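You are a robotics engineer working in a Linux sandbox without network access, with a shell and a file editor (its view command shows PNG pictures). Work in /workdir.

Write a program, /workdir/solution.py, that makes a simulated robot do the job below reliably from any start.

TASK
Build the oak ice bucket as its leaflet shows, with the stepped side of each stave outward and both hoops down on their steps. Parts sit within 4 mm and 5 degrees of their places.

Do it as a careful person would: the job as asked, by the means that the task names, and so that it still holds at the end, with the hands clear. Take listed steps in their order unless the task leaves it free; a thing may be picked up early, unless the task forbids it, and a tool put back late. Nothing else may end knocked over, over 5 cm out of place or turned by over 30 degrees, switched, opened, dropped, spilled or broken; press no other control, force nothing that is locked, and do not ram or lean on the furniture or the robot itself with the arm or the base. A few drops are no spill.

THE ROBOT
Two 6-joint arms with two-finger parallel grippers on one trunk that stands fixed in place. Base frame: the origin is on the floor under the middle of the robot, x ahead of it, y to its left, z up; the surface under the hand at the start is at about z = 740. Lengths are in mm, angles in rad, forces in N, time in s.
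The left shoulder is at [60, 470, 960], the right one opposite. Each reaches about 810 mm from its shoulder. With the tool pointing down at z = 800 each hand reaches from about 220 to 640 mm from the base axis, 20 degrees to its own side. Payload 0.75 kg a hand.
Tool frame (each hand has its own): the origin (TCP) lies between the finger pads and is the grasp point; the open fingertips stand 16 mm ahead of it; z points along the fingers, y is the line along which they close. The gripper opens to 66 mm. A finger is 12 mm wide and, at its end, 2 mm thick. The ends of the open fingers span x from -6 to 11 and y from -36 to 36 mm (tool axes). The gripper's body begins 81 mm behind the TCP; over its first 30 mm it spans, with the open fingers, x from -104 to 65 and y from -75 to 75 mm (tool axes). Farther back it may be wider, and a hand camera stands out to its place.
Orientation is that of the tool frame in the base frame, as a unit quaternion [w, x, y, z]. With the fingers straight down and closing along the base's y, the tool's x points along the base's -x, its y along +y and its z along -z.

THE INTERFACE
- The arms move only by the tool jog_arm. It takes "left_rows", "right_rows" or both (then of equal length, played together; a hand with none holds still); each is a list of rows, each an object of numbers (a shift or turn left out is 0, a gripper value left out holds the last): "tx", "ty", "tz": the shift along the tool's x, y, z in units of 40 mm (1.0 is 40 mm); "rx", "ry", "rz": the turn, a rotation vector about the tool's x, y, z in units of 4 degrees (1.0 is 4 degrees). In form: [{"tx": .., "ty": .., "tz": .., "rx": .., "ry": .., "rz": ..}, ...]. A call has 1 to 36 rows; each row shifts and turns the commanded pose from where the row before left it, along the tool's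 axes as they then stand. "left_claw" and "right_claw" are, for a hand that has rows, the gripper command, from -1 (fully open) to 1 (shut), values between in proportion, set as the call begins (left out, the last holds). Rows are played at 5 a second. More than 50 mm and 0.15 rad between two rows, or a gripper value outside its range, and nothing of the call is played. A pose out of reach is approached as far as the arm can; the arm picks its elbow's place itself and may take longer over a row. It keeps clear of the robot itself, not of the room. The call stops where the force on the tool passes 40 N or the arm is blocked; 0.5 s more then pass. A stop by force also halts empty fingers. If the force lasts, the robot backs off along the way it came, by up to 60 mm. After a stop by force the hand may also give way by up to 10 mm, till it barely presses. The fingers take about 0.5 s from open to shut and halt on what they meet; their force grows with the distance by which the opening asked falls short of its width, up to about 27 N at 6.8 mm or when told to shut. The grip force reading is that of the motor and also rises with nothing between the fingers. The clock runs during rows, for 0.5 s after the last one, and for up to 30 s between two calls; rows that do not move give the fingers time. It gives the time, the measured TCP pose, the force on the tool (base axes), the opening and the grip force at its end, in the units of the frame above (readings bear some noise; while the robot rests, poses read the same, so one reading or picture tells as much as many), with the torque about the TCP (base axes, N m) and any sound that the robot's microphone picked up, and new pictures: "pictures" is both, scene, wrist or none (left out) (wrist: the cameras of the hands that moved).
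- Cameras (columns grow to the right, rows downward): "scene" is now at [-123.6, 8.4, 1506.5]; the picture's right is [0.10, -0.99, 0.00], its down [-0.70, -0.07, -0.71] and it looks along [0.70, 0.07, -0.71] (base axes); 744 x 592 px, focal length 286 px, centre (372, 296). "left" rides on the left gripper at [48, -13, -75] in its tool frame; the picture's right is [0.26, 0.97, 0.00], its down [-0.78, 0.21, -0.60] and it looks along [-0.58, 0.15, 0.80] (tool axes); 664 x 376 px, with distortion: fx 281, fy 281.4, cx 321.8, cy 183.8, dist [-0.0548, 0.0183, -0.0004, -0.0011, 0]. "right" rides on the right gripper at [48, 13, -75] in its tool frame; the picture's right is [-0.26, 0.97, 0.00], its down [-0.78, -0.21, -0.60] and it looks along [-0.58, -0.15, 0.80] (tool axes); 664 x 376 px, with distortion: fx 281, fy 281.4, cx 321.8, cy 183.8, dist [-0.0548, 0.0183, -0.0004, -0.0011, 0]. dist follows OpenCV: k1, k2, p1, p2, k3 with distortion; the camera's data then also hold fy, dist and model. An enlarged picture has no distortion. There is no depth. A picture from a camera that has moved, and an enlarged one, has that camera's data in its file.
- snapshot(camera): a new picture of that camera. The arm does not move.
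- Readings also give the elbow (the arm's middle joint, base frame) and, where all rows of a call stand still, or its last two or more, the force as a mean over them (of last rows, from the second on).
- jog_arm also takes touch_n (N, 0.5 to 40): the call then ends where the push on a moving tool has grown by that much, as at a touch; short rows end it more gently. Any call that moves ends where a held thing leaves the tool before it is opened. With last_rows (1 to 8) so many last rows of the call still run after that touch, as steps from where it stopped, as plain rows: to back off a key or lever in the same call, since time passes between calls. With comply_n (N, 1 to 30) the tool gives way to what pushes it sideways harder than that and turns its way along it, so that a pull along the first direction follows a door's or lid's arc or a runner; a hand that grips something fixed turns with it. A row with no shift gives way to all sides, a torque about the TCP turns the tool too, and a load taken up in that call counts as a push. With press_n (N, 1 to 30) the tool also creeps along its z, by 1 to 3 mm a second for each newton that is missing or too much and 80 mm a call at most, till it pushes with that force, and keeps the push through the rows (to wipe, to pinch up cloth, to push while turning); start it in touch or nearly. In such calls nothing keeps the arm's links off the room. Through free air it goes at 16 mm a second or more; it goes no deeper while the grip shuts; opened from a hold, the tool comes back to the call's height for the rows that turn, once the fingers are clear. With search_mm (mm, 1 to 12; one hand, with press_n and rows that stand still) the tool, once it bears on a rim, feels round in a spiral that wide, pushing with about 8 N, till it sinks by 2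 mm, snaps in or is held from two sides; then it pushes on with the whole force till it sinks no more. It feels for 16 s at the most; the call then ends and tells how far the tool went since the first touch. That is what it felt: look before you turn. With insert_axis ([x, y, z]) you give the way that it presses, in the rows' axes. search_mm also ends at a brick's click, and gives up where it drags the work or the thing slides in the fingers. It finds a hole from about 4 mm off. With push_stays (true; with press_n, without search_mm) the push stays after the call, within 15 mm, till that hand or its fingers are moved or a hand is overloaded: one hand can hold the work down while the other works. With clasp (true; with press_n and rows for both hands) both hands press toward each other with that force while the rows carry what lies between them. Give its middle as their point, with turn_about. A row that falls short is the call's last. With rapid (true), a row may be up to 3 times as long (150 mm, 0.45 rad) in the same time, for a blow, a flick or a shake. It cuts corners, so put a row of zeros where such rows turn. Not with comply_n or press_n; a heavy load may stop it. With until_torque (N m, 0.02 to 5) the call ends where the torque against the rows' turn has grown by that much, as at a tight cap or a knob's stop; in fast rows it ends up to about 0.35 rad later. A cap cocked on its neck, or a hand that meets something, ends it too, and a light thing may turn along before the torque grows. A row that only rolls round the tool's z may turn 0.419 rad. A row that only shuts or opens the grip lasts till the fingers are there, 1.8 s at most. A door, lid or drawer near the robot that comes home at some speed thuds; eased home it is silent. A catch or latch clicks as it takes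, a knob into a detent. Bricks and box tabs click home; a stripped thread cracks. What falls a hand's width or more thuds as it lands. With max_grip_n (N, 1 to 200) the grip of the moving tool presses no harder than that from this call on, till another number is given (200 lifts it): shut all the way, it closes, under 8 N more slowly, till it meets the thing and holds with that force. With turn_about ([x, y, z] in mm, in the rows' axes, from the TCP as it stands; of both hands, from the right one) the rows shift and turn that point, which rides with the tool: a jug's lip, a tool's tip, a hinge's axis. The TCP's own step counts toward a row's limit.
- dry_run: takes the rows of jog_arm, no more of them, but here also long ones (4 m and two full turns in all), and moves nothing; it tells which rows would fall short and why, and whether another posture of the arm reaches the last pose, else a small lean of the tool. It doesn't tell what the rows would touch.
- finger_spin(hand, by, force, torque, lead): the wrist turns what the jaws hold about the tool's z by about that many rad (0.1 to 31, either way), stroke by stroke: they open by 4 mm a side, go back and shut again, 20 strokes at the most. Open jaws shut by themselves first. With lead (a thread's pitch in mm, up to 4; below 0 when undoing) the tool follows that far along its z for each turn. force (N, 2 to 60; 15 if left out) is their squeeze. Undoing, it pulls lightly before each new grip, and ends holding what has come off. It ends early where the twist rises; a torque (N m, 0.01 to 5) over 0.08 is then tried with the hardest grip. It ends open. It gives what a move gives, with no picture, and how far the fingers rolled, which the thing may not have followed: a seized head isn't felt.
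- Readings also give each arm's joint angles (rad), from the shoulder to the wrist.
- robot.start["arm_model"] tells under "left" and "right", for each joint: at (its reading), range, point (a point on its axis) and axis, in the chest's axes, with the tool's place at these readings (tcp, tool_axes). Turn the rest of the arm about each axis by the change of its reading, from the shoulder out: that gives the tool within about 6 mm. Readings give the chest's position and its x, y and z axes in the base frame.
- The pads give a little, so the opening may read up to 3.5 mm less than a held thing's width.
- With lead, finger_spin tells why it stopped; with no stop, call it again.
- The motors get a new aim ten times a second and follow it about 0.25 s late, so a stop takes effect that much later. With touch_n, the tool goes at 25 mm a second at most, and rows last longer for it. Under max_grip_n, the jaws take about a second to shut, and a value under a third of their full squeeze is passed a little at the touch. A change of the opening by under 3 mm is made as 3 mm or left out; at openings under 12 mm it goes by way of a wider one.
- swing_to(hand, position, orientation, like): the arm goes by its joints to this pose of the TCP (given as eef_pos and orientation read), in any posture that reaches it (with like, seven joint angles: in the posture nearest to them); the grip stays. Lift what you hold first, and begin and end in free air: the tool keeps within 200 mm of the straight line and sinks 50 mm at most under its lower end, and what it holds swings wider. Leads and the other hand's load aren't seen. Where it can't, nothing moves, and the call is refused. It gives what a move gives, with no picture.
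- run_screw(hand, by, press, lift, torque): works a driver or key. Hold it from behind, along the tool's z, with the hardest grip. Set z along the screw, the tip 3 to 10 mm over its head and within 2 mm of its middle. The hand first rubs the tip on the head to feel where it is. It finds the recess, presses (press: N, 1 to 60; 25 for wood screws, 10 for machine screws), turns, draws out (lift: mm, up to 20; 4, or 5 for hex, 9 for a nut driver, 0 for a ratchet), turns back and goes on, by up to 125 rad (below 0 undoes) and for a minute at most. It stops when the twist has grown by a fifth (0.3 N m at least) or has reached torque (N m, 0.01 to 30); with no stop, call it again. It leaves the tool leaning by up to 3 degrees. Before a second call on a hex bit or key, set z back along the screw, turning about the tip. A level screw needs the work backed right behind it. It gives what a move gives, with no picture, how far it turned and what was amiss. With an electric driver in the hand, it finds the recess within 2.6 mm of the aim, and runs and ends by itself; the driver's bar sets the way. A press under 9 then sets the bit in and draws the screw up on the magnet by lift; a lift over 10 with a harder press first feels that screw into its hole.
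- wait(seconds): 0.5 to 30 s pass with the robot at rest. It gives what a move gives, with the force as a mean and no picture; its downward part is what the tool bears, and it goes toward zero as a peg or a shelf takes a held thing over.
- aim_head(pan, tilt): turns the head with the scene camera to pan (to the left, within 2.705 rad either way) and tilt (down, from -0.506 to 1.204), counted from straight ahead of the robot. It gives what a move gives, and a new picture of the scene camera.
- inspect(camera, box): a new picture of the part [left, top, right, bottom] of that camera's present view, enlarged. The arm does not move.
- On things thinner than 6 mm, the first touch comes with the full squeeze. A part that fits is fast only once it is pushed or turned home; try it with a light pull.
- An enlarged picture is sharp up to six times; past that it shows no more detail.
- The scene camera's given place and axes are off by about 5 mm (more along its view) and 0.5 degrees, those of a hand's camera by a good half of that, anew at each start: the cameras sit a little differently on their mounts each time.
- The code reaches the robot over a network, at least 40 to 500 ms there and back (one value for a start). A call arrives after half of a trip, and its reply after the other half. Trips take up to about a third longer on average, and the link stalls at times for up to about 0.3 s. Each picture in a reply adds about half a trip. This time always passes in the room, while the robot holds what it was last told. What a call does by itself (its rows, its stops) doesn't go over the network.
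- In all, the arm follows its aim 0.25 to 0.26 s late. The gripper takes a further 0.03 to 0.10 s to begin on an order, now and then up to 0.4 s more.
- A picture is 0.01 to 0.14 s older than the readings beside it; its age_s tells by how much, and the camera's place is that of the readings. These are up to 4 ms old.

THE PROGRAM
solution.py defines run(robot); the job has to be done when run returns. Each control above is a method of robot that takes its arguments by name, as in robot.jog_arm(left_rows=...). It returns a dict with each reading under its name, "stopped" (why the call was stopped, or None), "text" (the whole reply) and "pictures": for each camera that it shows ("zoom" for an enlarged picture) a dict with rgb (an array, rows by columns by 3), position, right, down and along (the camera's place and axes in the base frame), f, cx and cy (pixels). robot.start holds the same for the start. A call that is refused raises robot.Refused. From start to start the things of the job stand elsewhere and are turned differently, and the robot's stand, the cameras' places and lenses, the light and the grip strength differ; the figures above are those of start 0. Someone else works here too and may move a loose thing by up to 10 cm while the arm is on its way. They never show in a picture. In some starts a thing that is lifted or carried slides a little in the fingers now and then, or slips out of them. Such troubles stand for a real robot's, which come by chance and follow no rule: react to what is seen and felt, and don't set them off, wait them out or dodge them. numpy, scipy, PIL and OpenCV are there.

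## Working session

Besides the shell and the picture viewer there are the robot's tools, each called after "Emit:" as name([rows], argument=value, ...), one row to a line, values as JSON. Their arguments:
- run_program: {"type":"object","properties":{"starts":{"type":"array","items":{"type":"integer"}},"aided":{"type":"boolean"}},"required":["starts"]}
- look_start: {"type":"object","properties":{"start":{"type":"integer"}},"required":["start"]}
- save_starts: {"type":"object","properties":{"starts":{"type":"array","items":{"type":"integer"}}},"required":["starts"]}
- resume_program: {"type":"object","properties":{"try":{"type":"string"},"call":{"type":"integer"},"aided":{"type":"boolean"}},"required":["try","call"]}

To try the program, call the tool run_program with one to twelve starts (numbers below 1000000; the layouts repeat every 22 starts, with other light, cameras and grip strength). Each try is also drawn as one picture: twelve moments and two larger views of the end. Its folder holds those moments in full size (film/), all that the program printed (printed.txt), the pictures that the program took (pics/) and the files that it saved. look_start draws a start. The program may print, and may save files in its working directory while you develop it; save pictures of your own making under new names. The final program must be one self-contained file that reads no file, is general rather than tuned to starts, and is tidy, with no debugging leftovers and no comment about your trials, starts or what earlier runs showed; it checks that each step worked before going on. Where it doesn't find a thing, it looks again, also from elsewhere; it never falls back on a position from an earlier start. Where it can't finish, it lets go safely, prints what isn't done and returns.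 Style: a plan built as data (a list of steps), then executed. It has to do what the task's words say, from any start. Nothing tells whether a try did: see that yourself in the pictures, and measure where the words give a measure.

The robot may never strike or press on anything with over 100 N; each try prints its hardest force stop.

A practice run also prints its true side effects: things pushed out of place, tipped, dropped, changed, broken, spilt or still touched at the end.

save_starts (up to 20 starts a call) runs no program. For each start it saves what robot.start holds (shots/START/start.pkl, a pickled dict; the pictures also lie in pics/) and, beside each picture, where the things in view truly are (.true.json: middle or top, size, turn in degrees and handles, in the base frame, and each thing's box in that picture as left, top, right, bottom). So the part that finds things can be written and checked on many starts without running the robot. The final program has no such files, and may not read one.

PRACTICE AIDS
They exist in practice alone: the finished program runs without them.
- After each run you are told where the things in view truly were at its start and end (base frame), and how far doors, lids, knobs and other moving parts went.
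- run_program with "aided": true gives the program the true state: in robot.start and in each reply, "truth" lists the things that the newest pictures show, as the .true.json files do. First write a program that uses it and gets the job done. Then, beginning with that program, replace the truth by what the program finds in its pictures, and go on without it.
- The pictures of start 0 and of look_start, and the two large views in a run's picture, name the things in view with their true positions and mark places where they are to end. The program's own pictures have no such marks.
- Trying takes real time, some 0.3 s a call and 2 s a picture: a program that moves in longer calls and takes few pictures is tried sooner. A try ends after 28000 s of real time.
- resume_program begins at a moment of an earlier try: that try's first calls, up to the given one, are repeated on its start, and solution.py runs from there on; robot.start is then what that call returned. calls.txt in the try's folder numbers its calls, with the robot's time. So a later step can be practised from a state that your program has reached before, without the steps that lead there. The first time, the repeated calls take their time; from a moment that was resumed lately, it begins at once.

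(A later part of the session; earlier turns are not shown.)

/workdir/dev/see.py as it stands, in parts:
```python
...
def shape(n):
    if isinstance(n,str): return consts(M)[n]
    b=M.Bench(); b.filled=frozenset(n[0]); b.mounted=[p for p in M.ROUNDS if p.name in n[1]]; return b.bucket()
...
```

Emit:
run_program(starts=[72,73,74,75,76,77,78,79,80,81,82,83])

```text
start 72: the program ran to its end; ended at 2135 s after 1214 calls; force stops 0; side effects: none; picture: runs/038_start72/film.png
truly, at the start (base frame, mm): bucket bottom middle [552.0, 23.0, 753.0], turned 114.0 degrees; oak stave middle [401.0, 285.0, 761.0], turned 51.0 degrees; oak stave middle [466.0, 449.0, 746.0], turned 178.0 degrees; oak stave middle [500.0, 295.0, 768.0], turned 137.0 degrees; oak stave middle [334.0, 428.0, 746.0], turned -126.0 degrees; oak stave middle [310.0, 245.0, 746.0], turned -70.0 degrees; oak stave middle [500.0, 400.0, 758.0], turned 149.0 degrees; oak stave middle [508.0, 244.0, 812.0], turned -90.0 degrees; oak stave middle [561.0, 360.0, 804.0], turned 76.0 degrees; oak stave middle [585.0, 348.0, 812.0], turned -90.0 degrees; oak stave middle [623.0, 243.0, 761.0], turned 121.0 degrees; oak stave middle [355.0, 210.0, 753.0], turned -140.0 degrees; oak stave middle [652.0, 101.0, 746.0], turned 18.0 degrees; black hoop middle [587.0, -190.0, 757.0], turned -90.0 degrees; brass hoop middle [433.0, -350.0, 757.0], turned -90.0 degrees; steel liner middle [595.0, -355.0, 802.0], turned -90.0 degrees
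truly, at the end (base frame, mm): bucket bottom middle [388.0, 27.0, 753.0], turned 117.0 degrees; oak stave middle [334.0, 61.0, 814.0], turned -123.0 degrees; oak stave middle [418.0, -30.0, 814.0], turned 28.0 degrees; oak stave middle [442.0, -8.0, 814.0], turned 58.0 degrees; oak stave middle [385.0, -38.0, 814.0], turned -2.0 degrees; oak stave middle [358.0, 84.0, 814.0], turned -153.0 degrees; oak stave middle [324.0, 29.0, 814.0], turned -92.0 degrees; oak stave middle [446.0, 56.0, 814.0], turned 118.0 degrees; oak stave middle [423.0, 81.0, 814.0], turned 148.0 degrees; oak stave middle [391.0, 91.0, 814.0], turned 177.0 degrees; oak stave middle [331.0, -3.0, 814.0], turned -62.0 degrees; oak stave middle [353.0, -28.0, 814.0], turned -34.0 degrees; oak stave middle [452.0, 24.0, 814.0], turned 87.0 degrees; black hoop middle [389.0, 27.0, 793.0], turned -113.0 degrees; brass hoop middle [389.0, 26.0, 853.0], turned -22.0 degrees; bucket lid middle [388.0, 26.0, 888.0], turned 44.0 degrees
stave 2: the fingers did not get hold of a stave
stave 2: the cameras do not show what the left hand should hold
stave 6: what the left hand held has slipped out
stave 8: what the left hand held has slipped out
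black hoop: what the right hand held has slipped out
The ice bucket is built.

start 73: the program ran to its end; ended at 1803 s after 1238 calls; force stops 0; side effects: none; picture: runs/038_start73/film.png
truly, at the start (base frame, mm): bucket bottom middle [520.0, 15.0, 753.0], turned -87.0 degrees; oak stave middle [402.0, 374.0, 762.0], turned 80.0 degrees; oak stave middle [433.0, 296.0, 812.0], turned -90.0 degrees; oak stave middle [443.0, 134.0, 747.0], turned -100.0 degrees; oak stave middle [322.0, 290.0, 746.0], turned -91.0 degrees; oak stave middle [507.0, 349.0, 812.0], turned -90.0 degrees; oak stave middle [556.0, 150.0, 751.0], turned 10.0 degrees; oak stave middle [520.0, 295.0, 771.0], turned -126.0 degrees; oak stave middle [611.0, 267.0, 768.0], turned -63.0 degrees; oak stave middle [542.0, 444.0, 747.0], turned 26.0 degrees; oak stave middle [583.0, 296.0, 812.0], turned -90.0 degrees; oak stave middle [458.0, 351.0, 764.0], turned 174.0 degrees; oak stave middle [674.0, 153.0, 751.0], turned -103.0 degrees; black hoop middle [589.0, -189.0, 757.0], turned -93.0 degrees; brass hoop middle [426.0, -341.0, 757.0], turned -93.0 degrees; steel liner middle [578.0, -370.0, 802.0], turned -4.0 degrees
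truly, at the end (base frame, mm): bucket bottom middle [395.0, 19.0, 753.0], turned -83.0 degrees; oak stave middle [369.0, -40.0, 814.0], turned -23.0 degrees; oak stave middle [447.0, 58.0, 814.0], turned 127.0 degrees; oak stave middle [434.0, -32.0, 814.0], turned 37.0 degrees; oak stave middle [331.0, 11.0, 814.0], turned -84.0 degrees; oak stave middle [459.0, 27.0, 814.0], turned 97.0 degrees; oak stave middle [454.0, -6.0, 814.0], turned 67.0 degrees; oak stave middle [356.0, 71.0, 814.0], turned -143.0 degrees; oak stave middle [344.0, -20.0, 814.0], turned -53.0 degrees; oak stave middle [335.0, 44.0, 814.0], turned -113.0 degrees; oak stave middle [420.0, 78.0, 814.0], turned 157.0 degrees; oak stave middle [387.0, 83.0, 814.0], turned -173.0 degrees; oak stave middle [402.0, -45.0, 814.0], turned 7.0 degrees; black hoop middle [395.0, 19.0, 793.0], turned -108.0 degrees; brass hoop middle [395.0, 19.0, 853.0], turned 54.0 degrees; bucket lid middle [394.0, 19.0, 887.0], turned 60.0 degrees
stave 10: the stave did not go into its place
stave 12: the other hand did not get hold of the stave
steel liner: the fingers did not get hold of the steel liner
The ice bucket is built.

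start 74: the program ran to its end; ended at 1624 s after 1021 calls; force stops 0; side effects: none; picture: runs/038_start74/film.png
truly, at the start (base frame, mm): bucket bottom middle [414.0, -19.0, 753.0], turned -94.0 degrees; oak stave middle [426.0, 274.0, 766.0], turned 158.0 degrees; oak stave middle [281.0, 260.0, 746.0], turned -57.0 degrees; oak stave middle [383.0, 194.0, 812.0], turned -90.0 degrees; oak stave middle [422.0, 82.0, 747.0], turned 90.0 degrees; oak stave middle [522.0, 400.0, 747.0], turned 1.0 degrees; oak stave middle [274.0, 184.0, 746.0], turned -76.0 degrees; oak stave middle [462.0, 186.0, 771.0], turned -102.0 degrees; oak stave middle [570.0, 322.0, 765.0], turned -54.0 degrees; oak stave middle [570.0, 231.0, 774.0], turned -136.0 degrees; oak stave middle [464.0, 143.0, 768.0], turned 85.0 degrees; oak stave middle [533.0, 194.0, 812.0], turned -90.0 degrees; oak stave middle [548.0, 58.0, 747.0], turned 105.0 degrees; black hoop middle [551.0, -209.0, 757.0], turned -2.0 degrees; brass hoop middle [386.0, -395.0, 757.0], turned -90.0 degrees; steel liner middle [548.0, -400.0, 802.0], turned -90.0 degrees
truly, at the end (base frame, mm): bucket bottom middle [329.0, -36.0, 753.0], turned -96.0 degrees; oak stave middle [264.0, -29.0, 814.0], turned -97.0 degrees; oak stave middle [355.0, -95.0, 814.0], turned 24.0 degrees; oak stave middle [303.0, 23.0, 814.0], turned -156.0 degrees; oak stave middle [276.0, 2.0, 814.0], turned -127.0 degrees; oak stave middle [322.0, -100.0, 814.0], turned -6.0 degrees; oak stave middle [393.0, -43.0, 814.0], turned 83.0 degrees; oak stave middle [291.0, -88.0, 814.0], turned -36.0 degrees; oak stave middle [381.0, -75.0, 814.0], turned 53.0 degrees; oak stave middle [388.0, -10.0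, 814.0], turned 113.0 degrees; oak stave middle [270.0, -62.0, 814.0], turned -65.0 degrees; oak stave middle [336.0, 28.0, 814.0], turned 174.0 degrees; oak stave middle [367.0, 16.0, 814.0], turned 143.0 degrees; black hoop middle [329.0, -36.0, 793.0], turned 132.0 degrees; brass hoop middle [328.0, -36.0, 853.0], turned 53.0 degrees; bucket lid middle [328.0, -36.0, 888.0], turned 157.0 degrees
stave 1: the bucket is not where it was
The ice bucket is built.

start 75: the program ran to its end; ended at 1765 s after 1215 calls; force stops 0; side effects: none; picture: runs/038_start75/film.png
truly, at the start (base frame, mm): bucket bottom middle [408.0, 8.0, 753.0], turned 99.0 degrees; oak stave middle [573.0, 364.0, 765.0], turned -74.0 degrees; oak stave middle [454.0, 263.0, 781.0], turned -104.0 degrees; oak stave middle [467.0, 187.0, 771.0], turned -90.0 degrees; oak stave middle [378.0, 271.0, 769.0], turned 56.0 degrees; oak stave middle [621.0, 287.0, 751.0], turned -99.0 degrees; oak stave middle [421.0, 365.0, 753.0], turned -178.0 degrees; oak stave middle [481.0, 457.0, 747.0], turned -20.0 degrees; oak stave middle [339.0, 157.0, 749.0], turned 13.0 degrees; oak stave middle [517.0, 232.0, 808.0], turned 83.0 degrees; oak stave middle [295.0, 272.0, 751.0], turned 78.0 degrees; oak stave middle [535.0, 244.0, 812.0], turned -90.0 degrees; oak stave middle [580.0, 164.0, 750.0], turned -28.0 degrees; black hoop middle [520.0, -184.0, 757.0], turned -88.0 degrees; brass hoop middle [371.0, -349.0, 757.0], turned -88.0 degrees; steel liner middle [533.0, -348.0, 802.0], turned -88.0 degrees
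truly, at the end (base frame, mm): bucket bottom middle [408.0, 8.0, 753.0], turned 99.0 degrees; oak stave middle [368.0, 59.0, 814.0], turned -142.0 degrees; oak stave middle [385.0, -52.0, 814.0], turned -21.0 degrees; oak stave middle [449.0, -42.0, 814.0], turned 38.0 degrees; oak stave middle [418.0, -56.0, 814.0], turned 9.0 degrees; oak stave middle [344.0, -2.0, 814.0], turned -81.0 degrees; oak stave middle [398.0, 72.0, 814.0], turned -171.0 degrees; oak stave middle [432.0, 68.0, 814.0], turned 158.0 degrees; oak stave middle [468.0, -15.0, 814.0], turned 69.0 degrees; oak stave middle [472.0, 18.0, 814.0], turned 100.0 degrees; oak stave middle [358.0, -32.0, 814.0], turned -51.0 degrees; oak stave middle [458.0, 48.0, 814.0], turned 129.0 degrees; oak stave middle [348.0, 32.0, 814.0], turned -111.0 degrees; black hoop middle [408.0, 8.0, 793.0], turned -39.0 degrees; brass hoop middle [408.0, 8.0, 853.0], turned 10.0 degrees; bucket lid middle [407.0, 9.0, 887.0], turned 114.0 degrees
stave 7: the fingers did not get hold of a stave
stave 7: the fingers did not get hold of a stave
stave 12: the cameras do not show what the left hand should hold
stave 12: the cameras do not show what the left hand should hold
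stave 12: the cameras do not show what the left hand should hold
The ice bucket is built.

start 76: the program ran to its end; ended at 1932 s after 1259 calls; force stops 0; side effects: none; picture: runs/038_start76/film.png
truly, at the start (base frame, mm): bucket bottom middle [551.0, 31.0, 753.0], turned -80.0 degrees; oak stave middle [465.0, 427.0, 752.0], turned -31.0 degrees; oak stave middle [479.0, 295.0, 812.0], turned -88.0 degrees; oak stave middle [580.0, 208.0, 780.0], turned -84.0 degrees; oak stave middle [484.0, 191.0, 812.0], turned -87.0 degrees; oak stave middle [557.0, 246.0, 768.0], turned 101.0 degrees; oak stave middle [552.0, 487.0, 747.0], turned 25.0 degrees; oak stave middle [556.0, 291.0, 771.0], turned 91.0 degrees; oak stave middle [650.0, 201.0, 768.0], turned 86.0 degrees; oak stave middle [691.0, 114.0, 746.0], turned 37.0 degrees; oak stave middle [433.0, 208.0, 748.0], turned 178.0 degrees; oak stave middle [647.0, 426.0, 747.0], turned -110.0 degrees; oak stave middle [519.0, 181.0, 766.0], turned -162.0 degrees; black hoop middle [629.0, -183.0, 757.0], turned -91.0 degrees; brass hoop middle [471.0, -339.0, 757.0], turned -91.0 degrees; steel liner middle [633.0, -349.0, 802.0], turned -91.0 degrees
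truly, at the end (base frame, mm): bucket bottom middle [440.0, 52.0, 753.0], turned -76.0 degrees; oak stave middle [377.0, 70.0, 814.0], turned -106.0 degrees; oak stave middle [486.0, 97.0, 814.0], turned 134.0 degrees; oak stave middle [485.0, 6.0, 814.0], turned 45.0 degrees; oak stave middle [502.0, 68.0, 814.0], turned 105.0 degrees; oak stave middle [395.0, 99.0, 814.0], turned -136.0 degrees; oak stave middle [377.0, 37.0, 814.0], turned -76.0 degrees; oak stave middle [424.0, 114.0, 814.0], turned -167.0 degrees; oak stave middle [456.0, -11.0, 814.0], turned 14.0 degrees; oak stave middle [422.0, -10.0, 814.0], turned -14.0 degrees; oak stave middle [502.0, 35.0, 814.0], turned 75.0 degrees; oak stave middle [393.0, 7.0, 814.0], turned -46.0 degrees; oak stave middle [457.0, 114.0, 814.0], turned 164.0 degrees; black hoop middle [439.0, 52.0, 793.0], turned -68.0 degrees; brass hoop middle [440.0, 52.0, 853.0], turned 83.0 degrees; bucket lid middle [439.0, 53.0, 888.0], turned 51.0 degrees
stave 1: the fingers did not get hold of a stave
stave 1: the fingers did not get hold of a stave
stave 3: the other hand did not get hold of the stave
stave 7: the fingers did not get hold of a stave
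stave 9: what the left hand held has slipped out
The ice bucket is built.

start 77: the program ran to its end; ended at 1926 s after 1119 calls; force stops 0; side effects: none; picture: runs/038_start77/film.png
truly, at the start (base frame, mm): bucket bottom middle [414.0, 78.0, 753.0], turned 90.0 degrees; oak stave middle [283.0, 288.0, 747.0], turned 21.0 degrees; oak stave middle [473.0, 265.0, 771.0], turned -110.0 degrees; oak stave middle [329.0, 364.0, 746.0], turned -176.0 degrees; oak stave middle [383.0, 221.0, 768.0], turned -146.0 degrees; oak stave middle [472.0, 434.0, 802.0], turned 8.0 degrees; oak stave middle [460.0, 346.0, 812.0], turned -89.0 degrees; oak stave middle [368.0, 459.0, 754.0], turned 82.0 degrees; oak stave middle [627.0, 178.0, 746.0], turned 57.0 degrees; oak stave middle [534.0, 400.0, 812.0], turned -89.0 degrees; oak stave middle [535.0, 348.0, 812.0], turned -89.0 degrees; oak stave middle [369.0, 525.0, 747.0], turned 11.0 degrees; oak stave middle [499.0, 246.0, 754.0], turned -2.0 degrees; black hoop middle [502.0, -120.0, 757.0], turned -90.0 degrees; brass hoop middle [347.0, -279.0, 757.0], turned -90.0 degrees; steel liner middle [509.0, -285.0, 802.0], turned -90.0 degrees
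truly, at the end (base frame, mm): bucket bottom middle [414.0, 78.0, 753.0], turned 90.0 degrees; oak stave middle [381.0, 134.0, 814.0], turned -149.0 degrees; oak stave middle [414.0, 143.0, 814.0], turned -180.0 degrees; oak stave middle [381.0, 23.0, 814.0], turned -31.0 degrees; oak stave middle [446.0, 22.0, 814.0], turned 30.0 degrees; oak stave middle [414.0, 14.0, 814.0], turned -1.0 degrees; oak stave middle [479.0, 78.0, 814.0], turned 90.0 degrees; oak stave middle [349.0, 78.0, 814.0], turned -90.0 degrees; oak stave middle [470.0, 46.0, 814.0], turned 60.0 degrees; oak stave middle [446.0, 135.0, 814.0], turned 150.0 degrees; oak stave middle [470.0, 111.0, 814.0], turned 121.0 degrees; oak stave middle [358.0, 46.0, 814.0], turned -60.0 degrees; oak stave middle [358.0, 110.0, 814.0], turned -120.0 degrees; black hoop middle [415.0, 79.0, 793.0], turned -11.0 degrees; brass hoop middle [414.0, 78.0, 853.0], turned 72.0 degrees; bucket lid middle [414.0, 78.0, 887.0], turned -93.0 degrees
stave 9: the cameras do not show what the left hand should hold
stave 9: the cameras do not show what the left hand should hold
stave 9: the cameras do not show what the left hand should hold
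stave 12: the other hand did not get hold of the stave
The ice bucket is built.

start 78: the program ran to its end; ended at 1828 s after 1035 calls; force stops 1, the hardest at 44 N; side effects: none; picture: runs/038_start78/film.png
truly, at the start (base frame, mm): bucket bottom middle [383.0, 40.0, 753.0], turned 118.0 degrees; oak stave middle [374.0, 220.0, 771.0], turned 70.0 degrees; oak stave middle [383.0, 296.0, 812.0], turned -90.0 degrees; oak stave middle [496.0, 379.0, 753.0], turned -175.0 degrees; oak stave middle [356.0, 454.0, 746.0], turned -151.0 degrees; oak stave middle [277.0, 351.0, 746.0], turned -95.0 degrees; oak stave middle [457.0, 296.0, 812.0], turned -90.0 degrees; oak stave middle [491.0, 290.0, 809.0], turned -163.0 degrees; oak stave middle [440.0, 261.0, 809.0], turned -78.0 degrees; oak stave middle [467.0, 359.0, 771.0], turned -87.0 degrees; oak stave middle [531.0, 225.0, 771.0], turned -95.0 degrees; oak stave middle [581.0, 149.0, 747.0], turned 120.0 degrees; oak stave middle [533.0, 188.0, 812.0], turned -89.0 degrees; black hoop middle [537.0, -190.0, 757.0], turned -90.0 degrees; brass hoop middle [355.0, -346.0, 757.0], turned -78.0 degrees; steel liner middle [509.0, -351.0, 802.0], turned 4.0 degrees
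truly, at the end (base frame, mm): bucket bottom middle [383.0, 40.0, 753.0], turned 118.0 degrees; oak stave middle [381.0, -24.0, 814.0], turned -2.0 degrees; oak stave middle [417.0, 95.0, 814.0], turned 148.0 degrees; oak stave middle [349.0, -15.0, 814.0], turned -32.0 degrees; oak stave middle [326.0, 10.0, 814.0], turned -62.0 degrees; oak stave middle [319.0, 43.0, 814.0], turned -93.0 degrees; oak stave middle [352.0, 97.0, 814.0], turned -152.0 degrees; oak stave middle [414.0, -17.0, 814.0], turned 29.0 degrees; oak stave middle [385.0, 105.0, 814.0], turned 179.0 degrees; oak stave middle [438.0, 6.0, 814.0], turned 58.0 degrees; oak stave middle [448.0, 38.0, 814.0], turned 88.0 degrees; oak stave middle [328.0, 74.0, 814.0], turned -122.0 degrees; oak stave middle [440.0, 70.0, 814.0], turned 118.0 degrees; black hoop middle [383.0, 40.0, 793.0], turned -44.0 degrees; brass hoop middle [383.0, 40.0, 853.0], turned 36.0 degrees; steel liner middle [381.0, 41.0, 820.0], turned 108.0 degrees
stave 6: what the left hand held has slipped out
stave 10: what the left hand held has slipped out
The ice bucket is built.

start 79: the program ran to its end; ended at 2164 s after 1266 calls; force stops 1, the hardest at 43 N; side effects: none; picture: runs/038_start79/film.png
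truly, at the start (base frame, mm): bucket bottom middle [416.0, 30.0, 753.0], turned 58.0 degrees; oak stave middle [369.0, 445.0, 756.0], turned -75.0 degrees; oak stave middle [375.0, 239.0, 771.0], turned -50.0 degrees; oak stave middle [546.0, 154.0, 753.0], turned 117.0 degrees; oak stave middle [269.0, 259.0, 746.0], turned -95.0 degrees; oak stave middle [473.0, 270.0, 769.0], turned 136.0 degrees; oak stave middle [376.0, 340.0, 768.0], turned -104.0 degrees; oak stave middle [498.0, 292.0, 754.0], turned 4.0 degrees; oak stave middle [468.0, 208.0, 768.0], turned 104.0 degrees; oak stave middle [558.0, 428.0, 747.0], turned -100.0 degrees; oak stave middle [535.0, 309.0, 812.0], turned -90.0 degrees; oak stave middle [403.0, 457.0, 746.0], turned -149.0 degrees; oak stave middle [623.0, 117.0, 746.0], turned 53.0 degrees; black hoop middle [553.0, -178.0, 757.0], turned -89.0 degrees; brass hoop middle [358.0, -324.0, 757.0], turned -79.0 degrees; steel liner middle [539.0, -335.0, 802.0], turned -166.0 degrees
truly, at the end (base frame, mm): bucket bottom middle [416.0, 30.0, 753.0], turned 58.0 degrees; oak stave middle [451.0, 84.0, 814.0], turned 147.0 degrees; oak stave middle [359.0, 0.0, 814.0], turned -62.0 degrees; oak stave middle [481.0, 27.0, 814.0], turned 88.0 degrees; oak stave middle [387.0, 87.0, 814.0], turned -153.0 degrees; oak stave middle [414.0, -35.0, 814.0], turned -2.0 degrees; oak stave middle [382.0, -25.0, 814.0], turned -32.0 degrees; oak stave middle [352.0, 32.0, 814.0], turned -93.0 degrees; oak stave middle [447.0, -27.0, 814.0], turned 28.0 degrees; oak stave middle [362.0, 65.0, 814.0], turned -123.0 degrees; oak stave middle [474.0, 60.0, 814.0], turned 117.0 degrees; oak stave middle [419.0, 94.0, 814.0], turned 178.0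 degrees; oak stave middle [471.0, -4.0, 814.0], turned 58.0 degrees; black hoop middle [416.0, 30.0, 793.0], turned -50.0 degrees; brass hoop middle [417.0, 30.0, 853.0], turned 87.0 degrees; bucket lid middle [417.0, 30.0, 887.0], turned -167.0 degrees
stave 10: a stave is not where it was seen
stave 12: the stave did not go into its place
black hoop: what the right hand held has slipped out
brass hoop: the brass hoop has slid in the fingers
brass hoop: what the right hand held has slipped out
steel liner: the bucket is not where it was
The ice bucket is built.

start 80: the program ran to its end; ended at 1973 s after 1276 calls; force stops 0; side effects: none; picture: runs/038_start80/film.png
truly, at the start (base frame, mm): bucket bottom middle [436.0, -28.0, 753.0], turned 49.0 degrees; oak stave middle [338.0, 371.0, 746.0], turned -180.0 degrees; oak stave middle [464.0, 273.0, 774.0], turned 11.0 degrees; oak stave middle [626.0, 105.0, 750.0], turned 151.0 degrees; oak stave middle [380.0, 217.0, 746.0], turned -179.0 degrees; oak stave middle [509.0, 407.0, 747.0], turned -65.0 degrees; oak stave middle [512.0, 98.0, 752.0], turned -90.0 degrees; oak stave middle [517.0, 313.0, 771.0], turned -90.0 degrees; oak stave middle [623.0, 272.0, 761.0], turned 124.0 degrees; oak stave middle [650.0, 413.0, 747.0], turned -58.0 degrees; oak stave middle [596.0, 369.0, 757.0], turned -85.0 degrees; oak stave middle [390.0, 409.0, 746.0], turned -158.0 degrees; oak stave middle [546.0, 216.0, 755.0], turned 0.0 degrees; black hoop middle [587.0, -240.0, 757.0], turned -90.0 degrees; brass hoop middle [433.0, -400.0, 757.0], turned -90.0 degrees; steel liner middle [579.0, -388.0, 802.0], turned -96.0 degrees
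truly, at the end (base frame, mm): bucket bottom middle [436.0, -28.0, 753.0], turned 49.0 degrees; oak stave middle [500.0, -40.0, 814.0], turned 79.0 degrees; oak stave middle [497.0, -7.0, 814.0], turned 109.0 degrees; oak stave middle [387.0, 14.0, 814.0], turned -131.0 degrees; oak stave middle [449.0, 35.0, 814.0], turned 169.0 degrees; oak stave middle [424.0, -91.0, 814.0], turned -11.0 degrees; oak stave middle [485.0, -70.0, 814.0], turned 49.0 degrees; oak stave middle [478.0, 21.0, 814.0], turned 140.0 degrees; oak stave middle [394.0, -77.0, 814.0], turned -42.0 degrees; oak stave middle [373.0, -16.0, 814.0], turned -101.0 degrees; oak stave middle [375.0, -49.0, 814.0], turned -71.0 degrees; oak stave middle [457.0, -89.0, 814.0], turned 18.0 degrees; oak stave middle [415.0, 33.0, 814.0], turned -161.0 degrees; black hoop middle [437.0, -28.0, 793.0], turned -90.0 degrees; brass hoop middle [436.0, -28.0, 853.0], turned -7.0 degrees; steel liner middle [435.0, -28.0, 820.0], turned -21.0 degrees
stave 10: what the left hand held has slipped out
stave 11: no stave is found that can be gripped
stave 11: no stave is found that can be gripped
stave 11: a stave is not where it was seen
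stave 11: what the left hand held has slipped out
stave 12: the cameras do not show what the right hand should hold
brass hoop: what the right hand held has slipped out
The ice bucket is built.

start 81: the program ran to its end; ended at 1701 s after 1115 calls; force stops 1, the hardest at 63 N; side effects: none; picture: runs/038_start81/film.png
truly, at the start (base frame, mm): bucket bottom middle [381.0, 74.0, 753.0], turned 158.0 degrees; oak stave middle [464.0, 345.0, 768.0], turned 87.0 degrees; oak stave middle [382.0, 389.0, 768.0], turned 96.0 degrees; oak stave middle [287.0, 306.0, 747.0], turned 89.0 degrees; oak stave middle [624.0, 285.0, 751.0], turned -91.0 degrees; oak stave middle [582.0, 494.0, 746.0], turned 138.0 degrees; oak stave middle [501.0, 369.0, 754.0], turned 178.0 degrees; oak stave middle [338.0, 430.0, 749.0], turned -41.0 degrees; oak stave middle [428.0, 213.0, 753.0], turned 9.0 degrees; oak stave middle [485.0, 458.0, 754.0], turned -67.0 degrees; oak stave middle [534.0, 348.0, 812.0], turned -90.0 degrees; oak stave middle [432.0, 517.0, 746.0], turned -179.0 degrees; oak stave middle [556.0, 240.0, 771.0], turned -68.0 degrees; black hoop middle [530.0, -140.0, 757.0], turned -89.0 degrees; brass hoop middle [387.0, -309.0, 757.0], turned -90.0 degrees; steel liner middle [542.0, -304.0, 802.0], turned -89.0 degrees
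truly, at the end (base frame, mm): bucket bottom middle [381.0, 74.0, 753.0], turned 157.0 degrees; oak stave middle [356.0, 14.0, 814.0], turned -23.0 degrees; oak stave middle [389.0, 10.0, 814.0], turned 8.0 degrees; oak stave middle [432.0, 113.0, 814.0], turned 127.0 degrees; oak stave middle [317.0, 66.0, 814.0], turned -82.0 degrees; oak stave middle [372.0, 138.0, 814.0], turned -173.0 degrees; oak stave middle [330.0, 35.0, 814.0], turned -52.0 degrees; oak stave middle [321.0, 98.0, 814.0], turned -112.0 degrees; oak stave middle [441.0, 49.0, 814.0], turned 68.0 degrees; oak stave middle [406.0, 133.0, 814.0], turned 157.0 degrees; oak stave middle [445.0, 82.0, 814.0], turned 98.0 degrees; oak stave middle [341.0, 125.0, 814.0], turned -142.0 degrees; oak stave middle [421.0, 23.0, 814.0], turned 38.0 degrees; black hoop middle [381.0, 74.0, 793.0], turned -60.0 degrees; brass hoop middle [380.0, 74.0, 853.0], turned 49.0 degrees; bucket lid middle [381.0, 74.0, 888.0], turned -37.0 degrees
stave 2: the fingers did not get hold of a stave
stave 6: a stave is not where it was seen
stave 10: what the left hand held has slipped out
black hoop: the fingers did not get hold of the black hoop
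The ice bucket is built.

start 82: the program ran to its end; ended at 2000 s after 1154 calls; force stops 0; side effects: none; picture: runs/038_start82/film.png
truly, at the start (base frame, mm): bucket bottom middle [590.0, -92.0, 753.0], turned -124.0 degrees; oak stave middle [376.0, 258.0, 747.0], turned -15.0 degrees; oak stave middle [473.0, 283.0, 752.0], turned -4.0 degrees; oak stave middle [618.0, 203.0, 766.0], turned -120.0 degrees; oak stave middle [464.0, 318.0, 760.0], turned -91.0 degrees; oak stave middle [336.0, 120.0, 747.0], turned 136.0 degrees; oak stave middle [514.0, 83.0, 771.0], turned -87.0 degrees; oak stave middle [632.0, 36.0, 747.0], turned -78.0 degrees; oak stave middle [535.0, 139.0, 771.0], turned -85.0 degrees; oak stave middle [583.0, 260.0, 812.0], turned -91.0 degrees; oak stave middle [411.0, 234.0, 770.0], turned 89.0 degrees; oak stave middle [548.0, 216.0, 755.0], turned 6.0 degrees; oak stave middle [611.0, 358.0, 746.0], turned 164.0 degrees; black hoop middle [587.0, -290.0, 757.0], turned -90.0 degrees; brass hoop middle [366.0, -455.0, 757.0], turned -81.0 degrees; steel liner middle [555.0, -462.0, 802.0], turned 15.0 degrees
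truly, at the end (base frame, mm): bucket bottom middle [373.0, -52.0, 753.0], turned -125.0 degrees; oak stave middle [321.0, -15.0, 814.0], turned -126.0 degrees; oak stave middle [401.0, -110.0, 814.0], turned 25.0 degrees; oak stave middle [368.0, -116.0, 814.0], turned -5.0 degrees; oak stave middle [438.0, -58.0, 814.0], turned 85.0 degrees; oak stave middle [426.0, -89.0, 814.0], turned 55.0 degrees; oak stave middle [432.0, -26.0, 814.0], turned 115.0 degrees; oak stave middle [315.0, -79.0, 814.0], turned -65.0 degrees; oak stave middle [347.0, 6.0, 814.0], turned -155.0 degrees; oak stave middle [411.0, 0.0, 814.0], turned 145.0 degrees; oak stave middle [379.0, 12.0, 814.0], turned 175.0 degrees; oak stave middle [309.0, -46.0, 814.0], turned -94.0 degrees; oak stave middle [336.0, -105.0, 814.0], turned -34.0 degrees; black hoop middle [373.0, -51.0, 793.0], turned -120.0 degrees; brass hoop middle [373.0, -53.0, 853.0], turned -47.0 degrees; bucket lid middle [373.0, -53.0, 887.0], turned -90.0 degrees
stave 11: the cameras do not show what the right hand should hold
stave 12: no stave is found that can be gripped
stave 12: a stave is not where it was seen
stave 12: a stave is not where it was seen
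The ice bucket is built.

start 83: the program ran to its end; ended at 2197 s after 1223 calls; force stops 0; side effects: none; picture: runs/038_start83/film.png
truly, at the start (base frame, mm): bucket bottom middle [463.0, 27.0, 753.0], turned 168.0 degrees; oak stave middle [550.0, 449.0, 747.0], turned -40.0 degrees; oak stave middle [454.0, 359.0, 771.0], turned -38.0 degrees; oak stave middle [395.0, 243.0, 812.0], turned -85.0 degrees; oak stave middle [405.0, 150.0, 767.0], turned 2.0 degrees; oak stave middle [365.0, 424.0, 747.0], turned 55.0 degrees; oak stave middle [465.0, 298.0, 812.0], turned -87.0 degrees; oak stave middle [469.0, 230.0, 776.0], turned 118.0 degrees; oak stave middle [347.0, 274.0, 750.0], turned 176.0 degrees; oak stave middle [527.0, 252.0, 809.0], turned -82.0 degrees; oak stave middle [453.0, 162.0, 761.0], turned -160.0 degrees; oak stave middle [547.0, 253.0, 812.0], turned -86.0 degrees; oak stave middle [287.0, 241.0, 747.0], turned 165.0 degrees; black hoop middle [537.0, -190.0, 757.0], turned -90.0 degrees; brass hoop middle [338.0, -355.0, 757.0], turned -13.0 degrees; steel liner middle [545.0, -355.0, 802.0], turned -90.0 degrees
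truly, at the end (base frame, mm): bucket bottom middle [414.0, 4.0, 753.0], turned 170.0 degrees; oak stave middle [372.0, -46.0, 814.0], turned -40.0 degrees; oak stave middle [436.0, -57.0, 814.0], turned 21.0 degrees; oak stave middle [455.0, 53.0, 814.0], turned 140.0 degrees; oak stave middle [477.0, -7.0, 814.0], turned 81.0 degrees; oak stave middle [403.0, -60.0, 814.0], turned -10.0 degrees; oak stave middle [474.0, 26.0, 814.0], turned 111.0 degrees; oak stave middle [463.0, -38.0, 814.0], turned 50.0 degrees; oak stave middle [353.0, -19.0, 814.0], turned -70.0 degrees; oak stave middle [391.0, 64.0, 814.0], turned -160.0 degrees; oak stave middle [425.0, 67.0, 814.0], turned 170.0 degrees; oak stave middle [364.0, 45.0, 814.0], turned -131.0 degrees; oak stave middle [350.0, 14.0, 814.0], turned -99.0 degrees; black hoop middle [413.0, 3.0, 793.0], turned -62.0 degrees; brass hoop middle [414.0, 4.0, 853.0], turned 102.0 degrees; steel liner middle [412.0, 3.0, 820.0], turned 38.0 degrees
stave 6: the fingers did not get hold of a stave
stave 6: the fingers did not get hold of a stave
stave 6: the fingers did not get hold of a stave
stave 6: the fingers did not get hold of a stave
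steel liner: the fingers did not get hold of the steel liner
The ice bucket is built.
```

```bash
cd /workdir; cat dev/ends.py; ls runs/038_start72 runs/038_start72/film
```

```text
"""montage: for each run, the pictures of the stave count under the hoops, and of the last look at the lid"""
import sys,glob,json,cv2,numpy as np
rows=[]
for run in sys.argv[1:]:
    files={int(f.split('/')[-1].split('_')[0]):f for f in glob.glob(f'/workdir/runs/{run}/pics/*_zoom.json')}
    n=sorted(files); P={k:json.load(open(files[k]))['position'] for k in n}
    head=lambda k:P[k][2]>1400 and P[k][0]<0
    trip=[k for k in n if k+1 in P and k+2 in P and head(k+1) and not head(k) and not head(k+2) and P[k][1]<P[k+2][1] and all('inspect' not in l for l in open(f'/workdir/runs/{run}/calls.txt') if int(l.split()[0]) in (k-1,k+3))]
    sel=[]
    for k in trip[::-1]:
        if not sel or sel[-1]-k>8: sel.append(k)
    # views_of_bucket calls are followed by clear_hands or the like; the last is the lid's
    tiles=[]
    far=[k for k in trip if True]
    want=[trip[-1]+1]
    import os
    back=int(os.environ.get('B',0))
    for k in ([sel[back]+1,sel[back]+2] if back else [])+want:
        im=cv2.imread(files[k][:-4]+'png'); h,w=im.shape[:2]
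        s=min(h,w); im=cv2.resize(im[(h-s)//2:(h+s)//2,(w-s)//2:(w+s)//2],(300,300),interpolation=cv2.INTER_AREA)
        cv2.putText(im,f'{run[9:]} {k}',(4,16),0,.55,(0,255,255),2); tiles.append(im)
    rows.append(np.hstack(tiles)); print(run,sel[:8])
C=2 if len(rows)>3 else 1
while len(rows)%C: rows.append(rows[0]*0)
cv2.imwrite('/workdir/pics/a.png',np.vstack([np.hstack(rows[i:i+C]) for i in range(0,len(rows),C)]))
runs/038_start72:
calls.txt
film
film.png
pics
printed.txt
solution.py

runs/038_start72/film:
00_0s.png
01_49s.png
02_111s.png
03_188s.png
04_297s.png
05_467s.png
06_756s.png
07_943s.png
08_1165s.png
09_1442s.png
10_1779s.png
11_2135s.png
```

View /workdir/runs/038_start78/film.png

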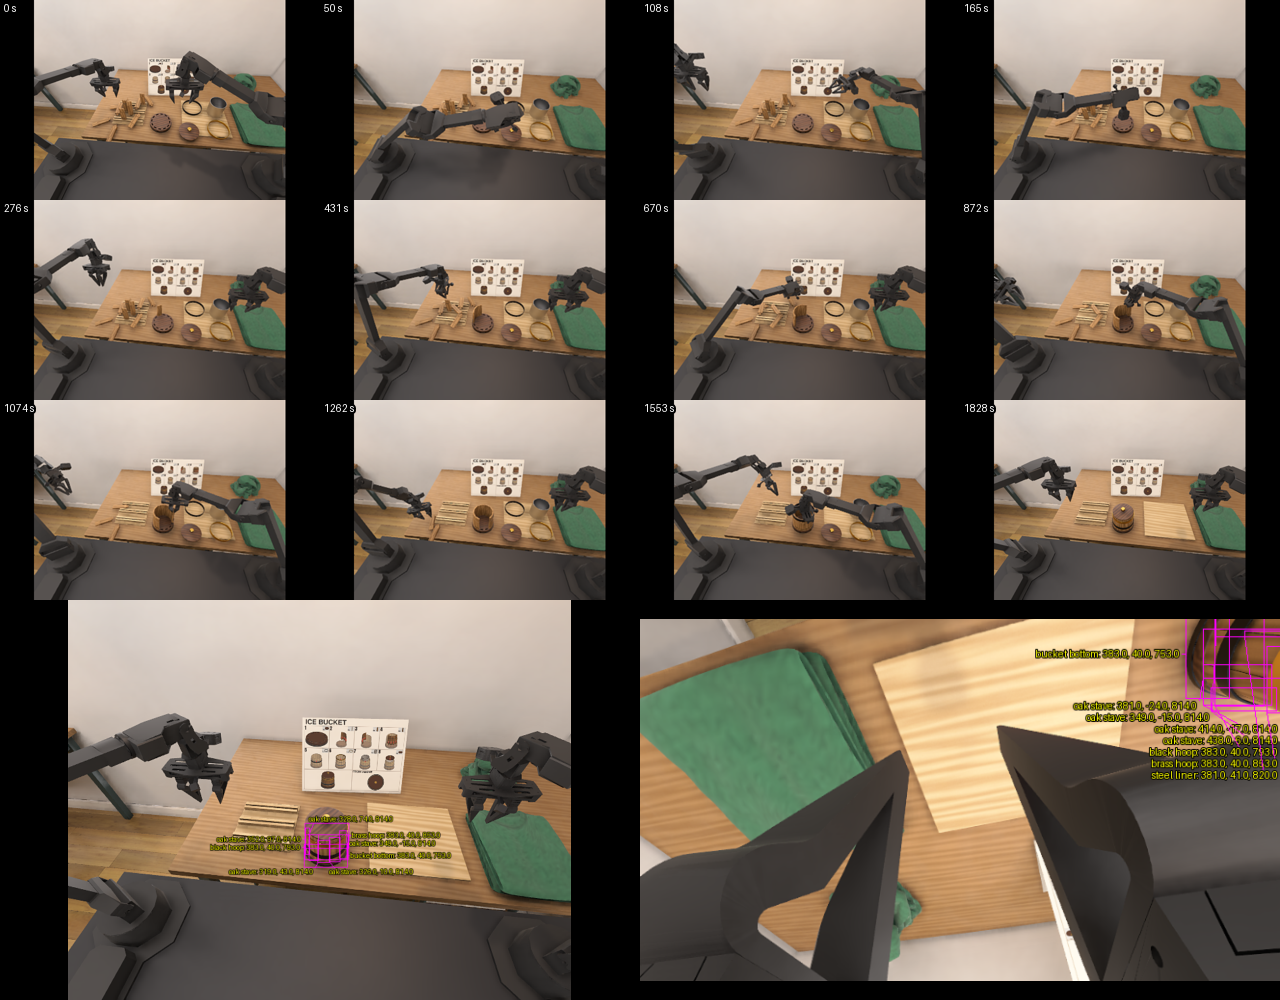

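```bash
cd /workdir; R=$(for s in 72 73 74 75 76 77 78 79 80 81 82 83; do echo 038_start$s; done); B=2 python dev/ends.py $R; cp pics/a.png pics/ends038.png
python - <<'E'
import cv2,glob,numpy as np
t=[]
for s in range(72,84):
    f=sorted(glob.glob(f'/workdir/runs/038_start{s}/film/*.png'))[-1]
    im=cv2.imread(f); h,w=im.shape[:2]
    im=im[int(h*.22):int(h*.8),int(w*.1):]
    im=cv2.resize(im,(500,int(500*im.shape[0]/im.shape[1])),interpolation=cv2.INTER_AREA)
    im=cv2.resize(im,(500,256))
    cv2.putText(im,str(s),(4,18),0,.6,(0,0,255),2); t.append(im)
cv2.imwrite('/workdir/pics/b.png',np.vstack([np.hstack(t[i:i+3]) for i in range(0,12,3)]))
E
```

```text
038_start72 [1275, 1263, 1253, 1243, 1219, 1153, 1141, 1131]
038_start73 [1296, 1283, 1273, 1246, 1176, 1138, 1107, 1097]
038_start74 [1077, 1065, 1054, 1044, 1022, 924, 877]
038_start75 [1271, 1259, 1249, 1220]
038_start76 [1319, 1306, 1296, 1274, 1262, 1219, 1202, 1192]
038_start77 [1179, 1117, 1052, 1042, 1020, 968]
038_start78 [1085, 1075, 1048, 1035, 997, 944, 899]
038_start79 [1330, 1317, 1307, 1279, 1264, 1215, 1133, 1111]
038_start80 [1332, 1320, 1310, 1300, 1277, 1126, 1105, 1078]
038_start81 [1170, 1158, 1148, 1138, 1115, 1070, 1048, 1020]
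038_start82 [1210, 1198, 1188, 1160, 1115, 1103, 819]
038_start83 [1285, 1273, 1263, 1240, 1228, 1145, 1123]
```

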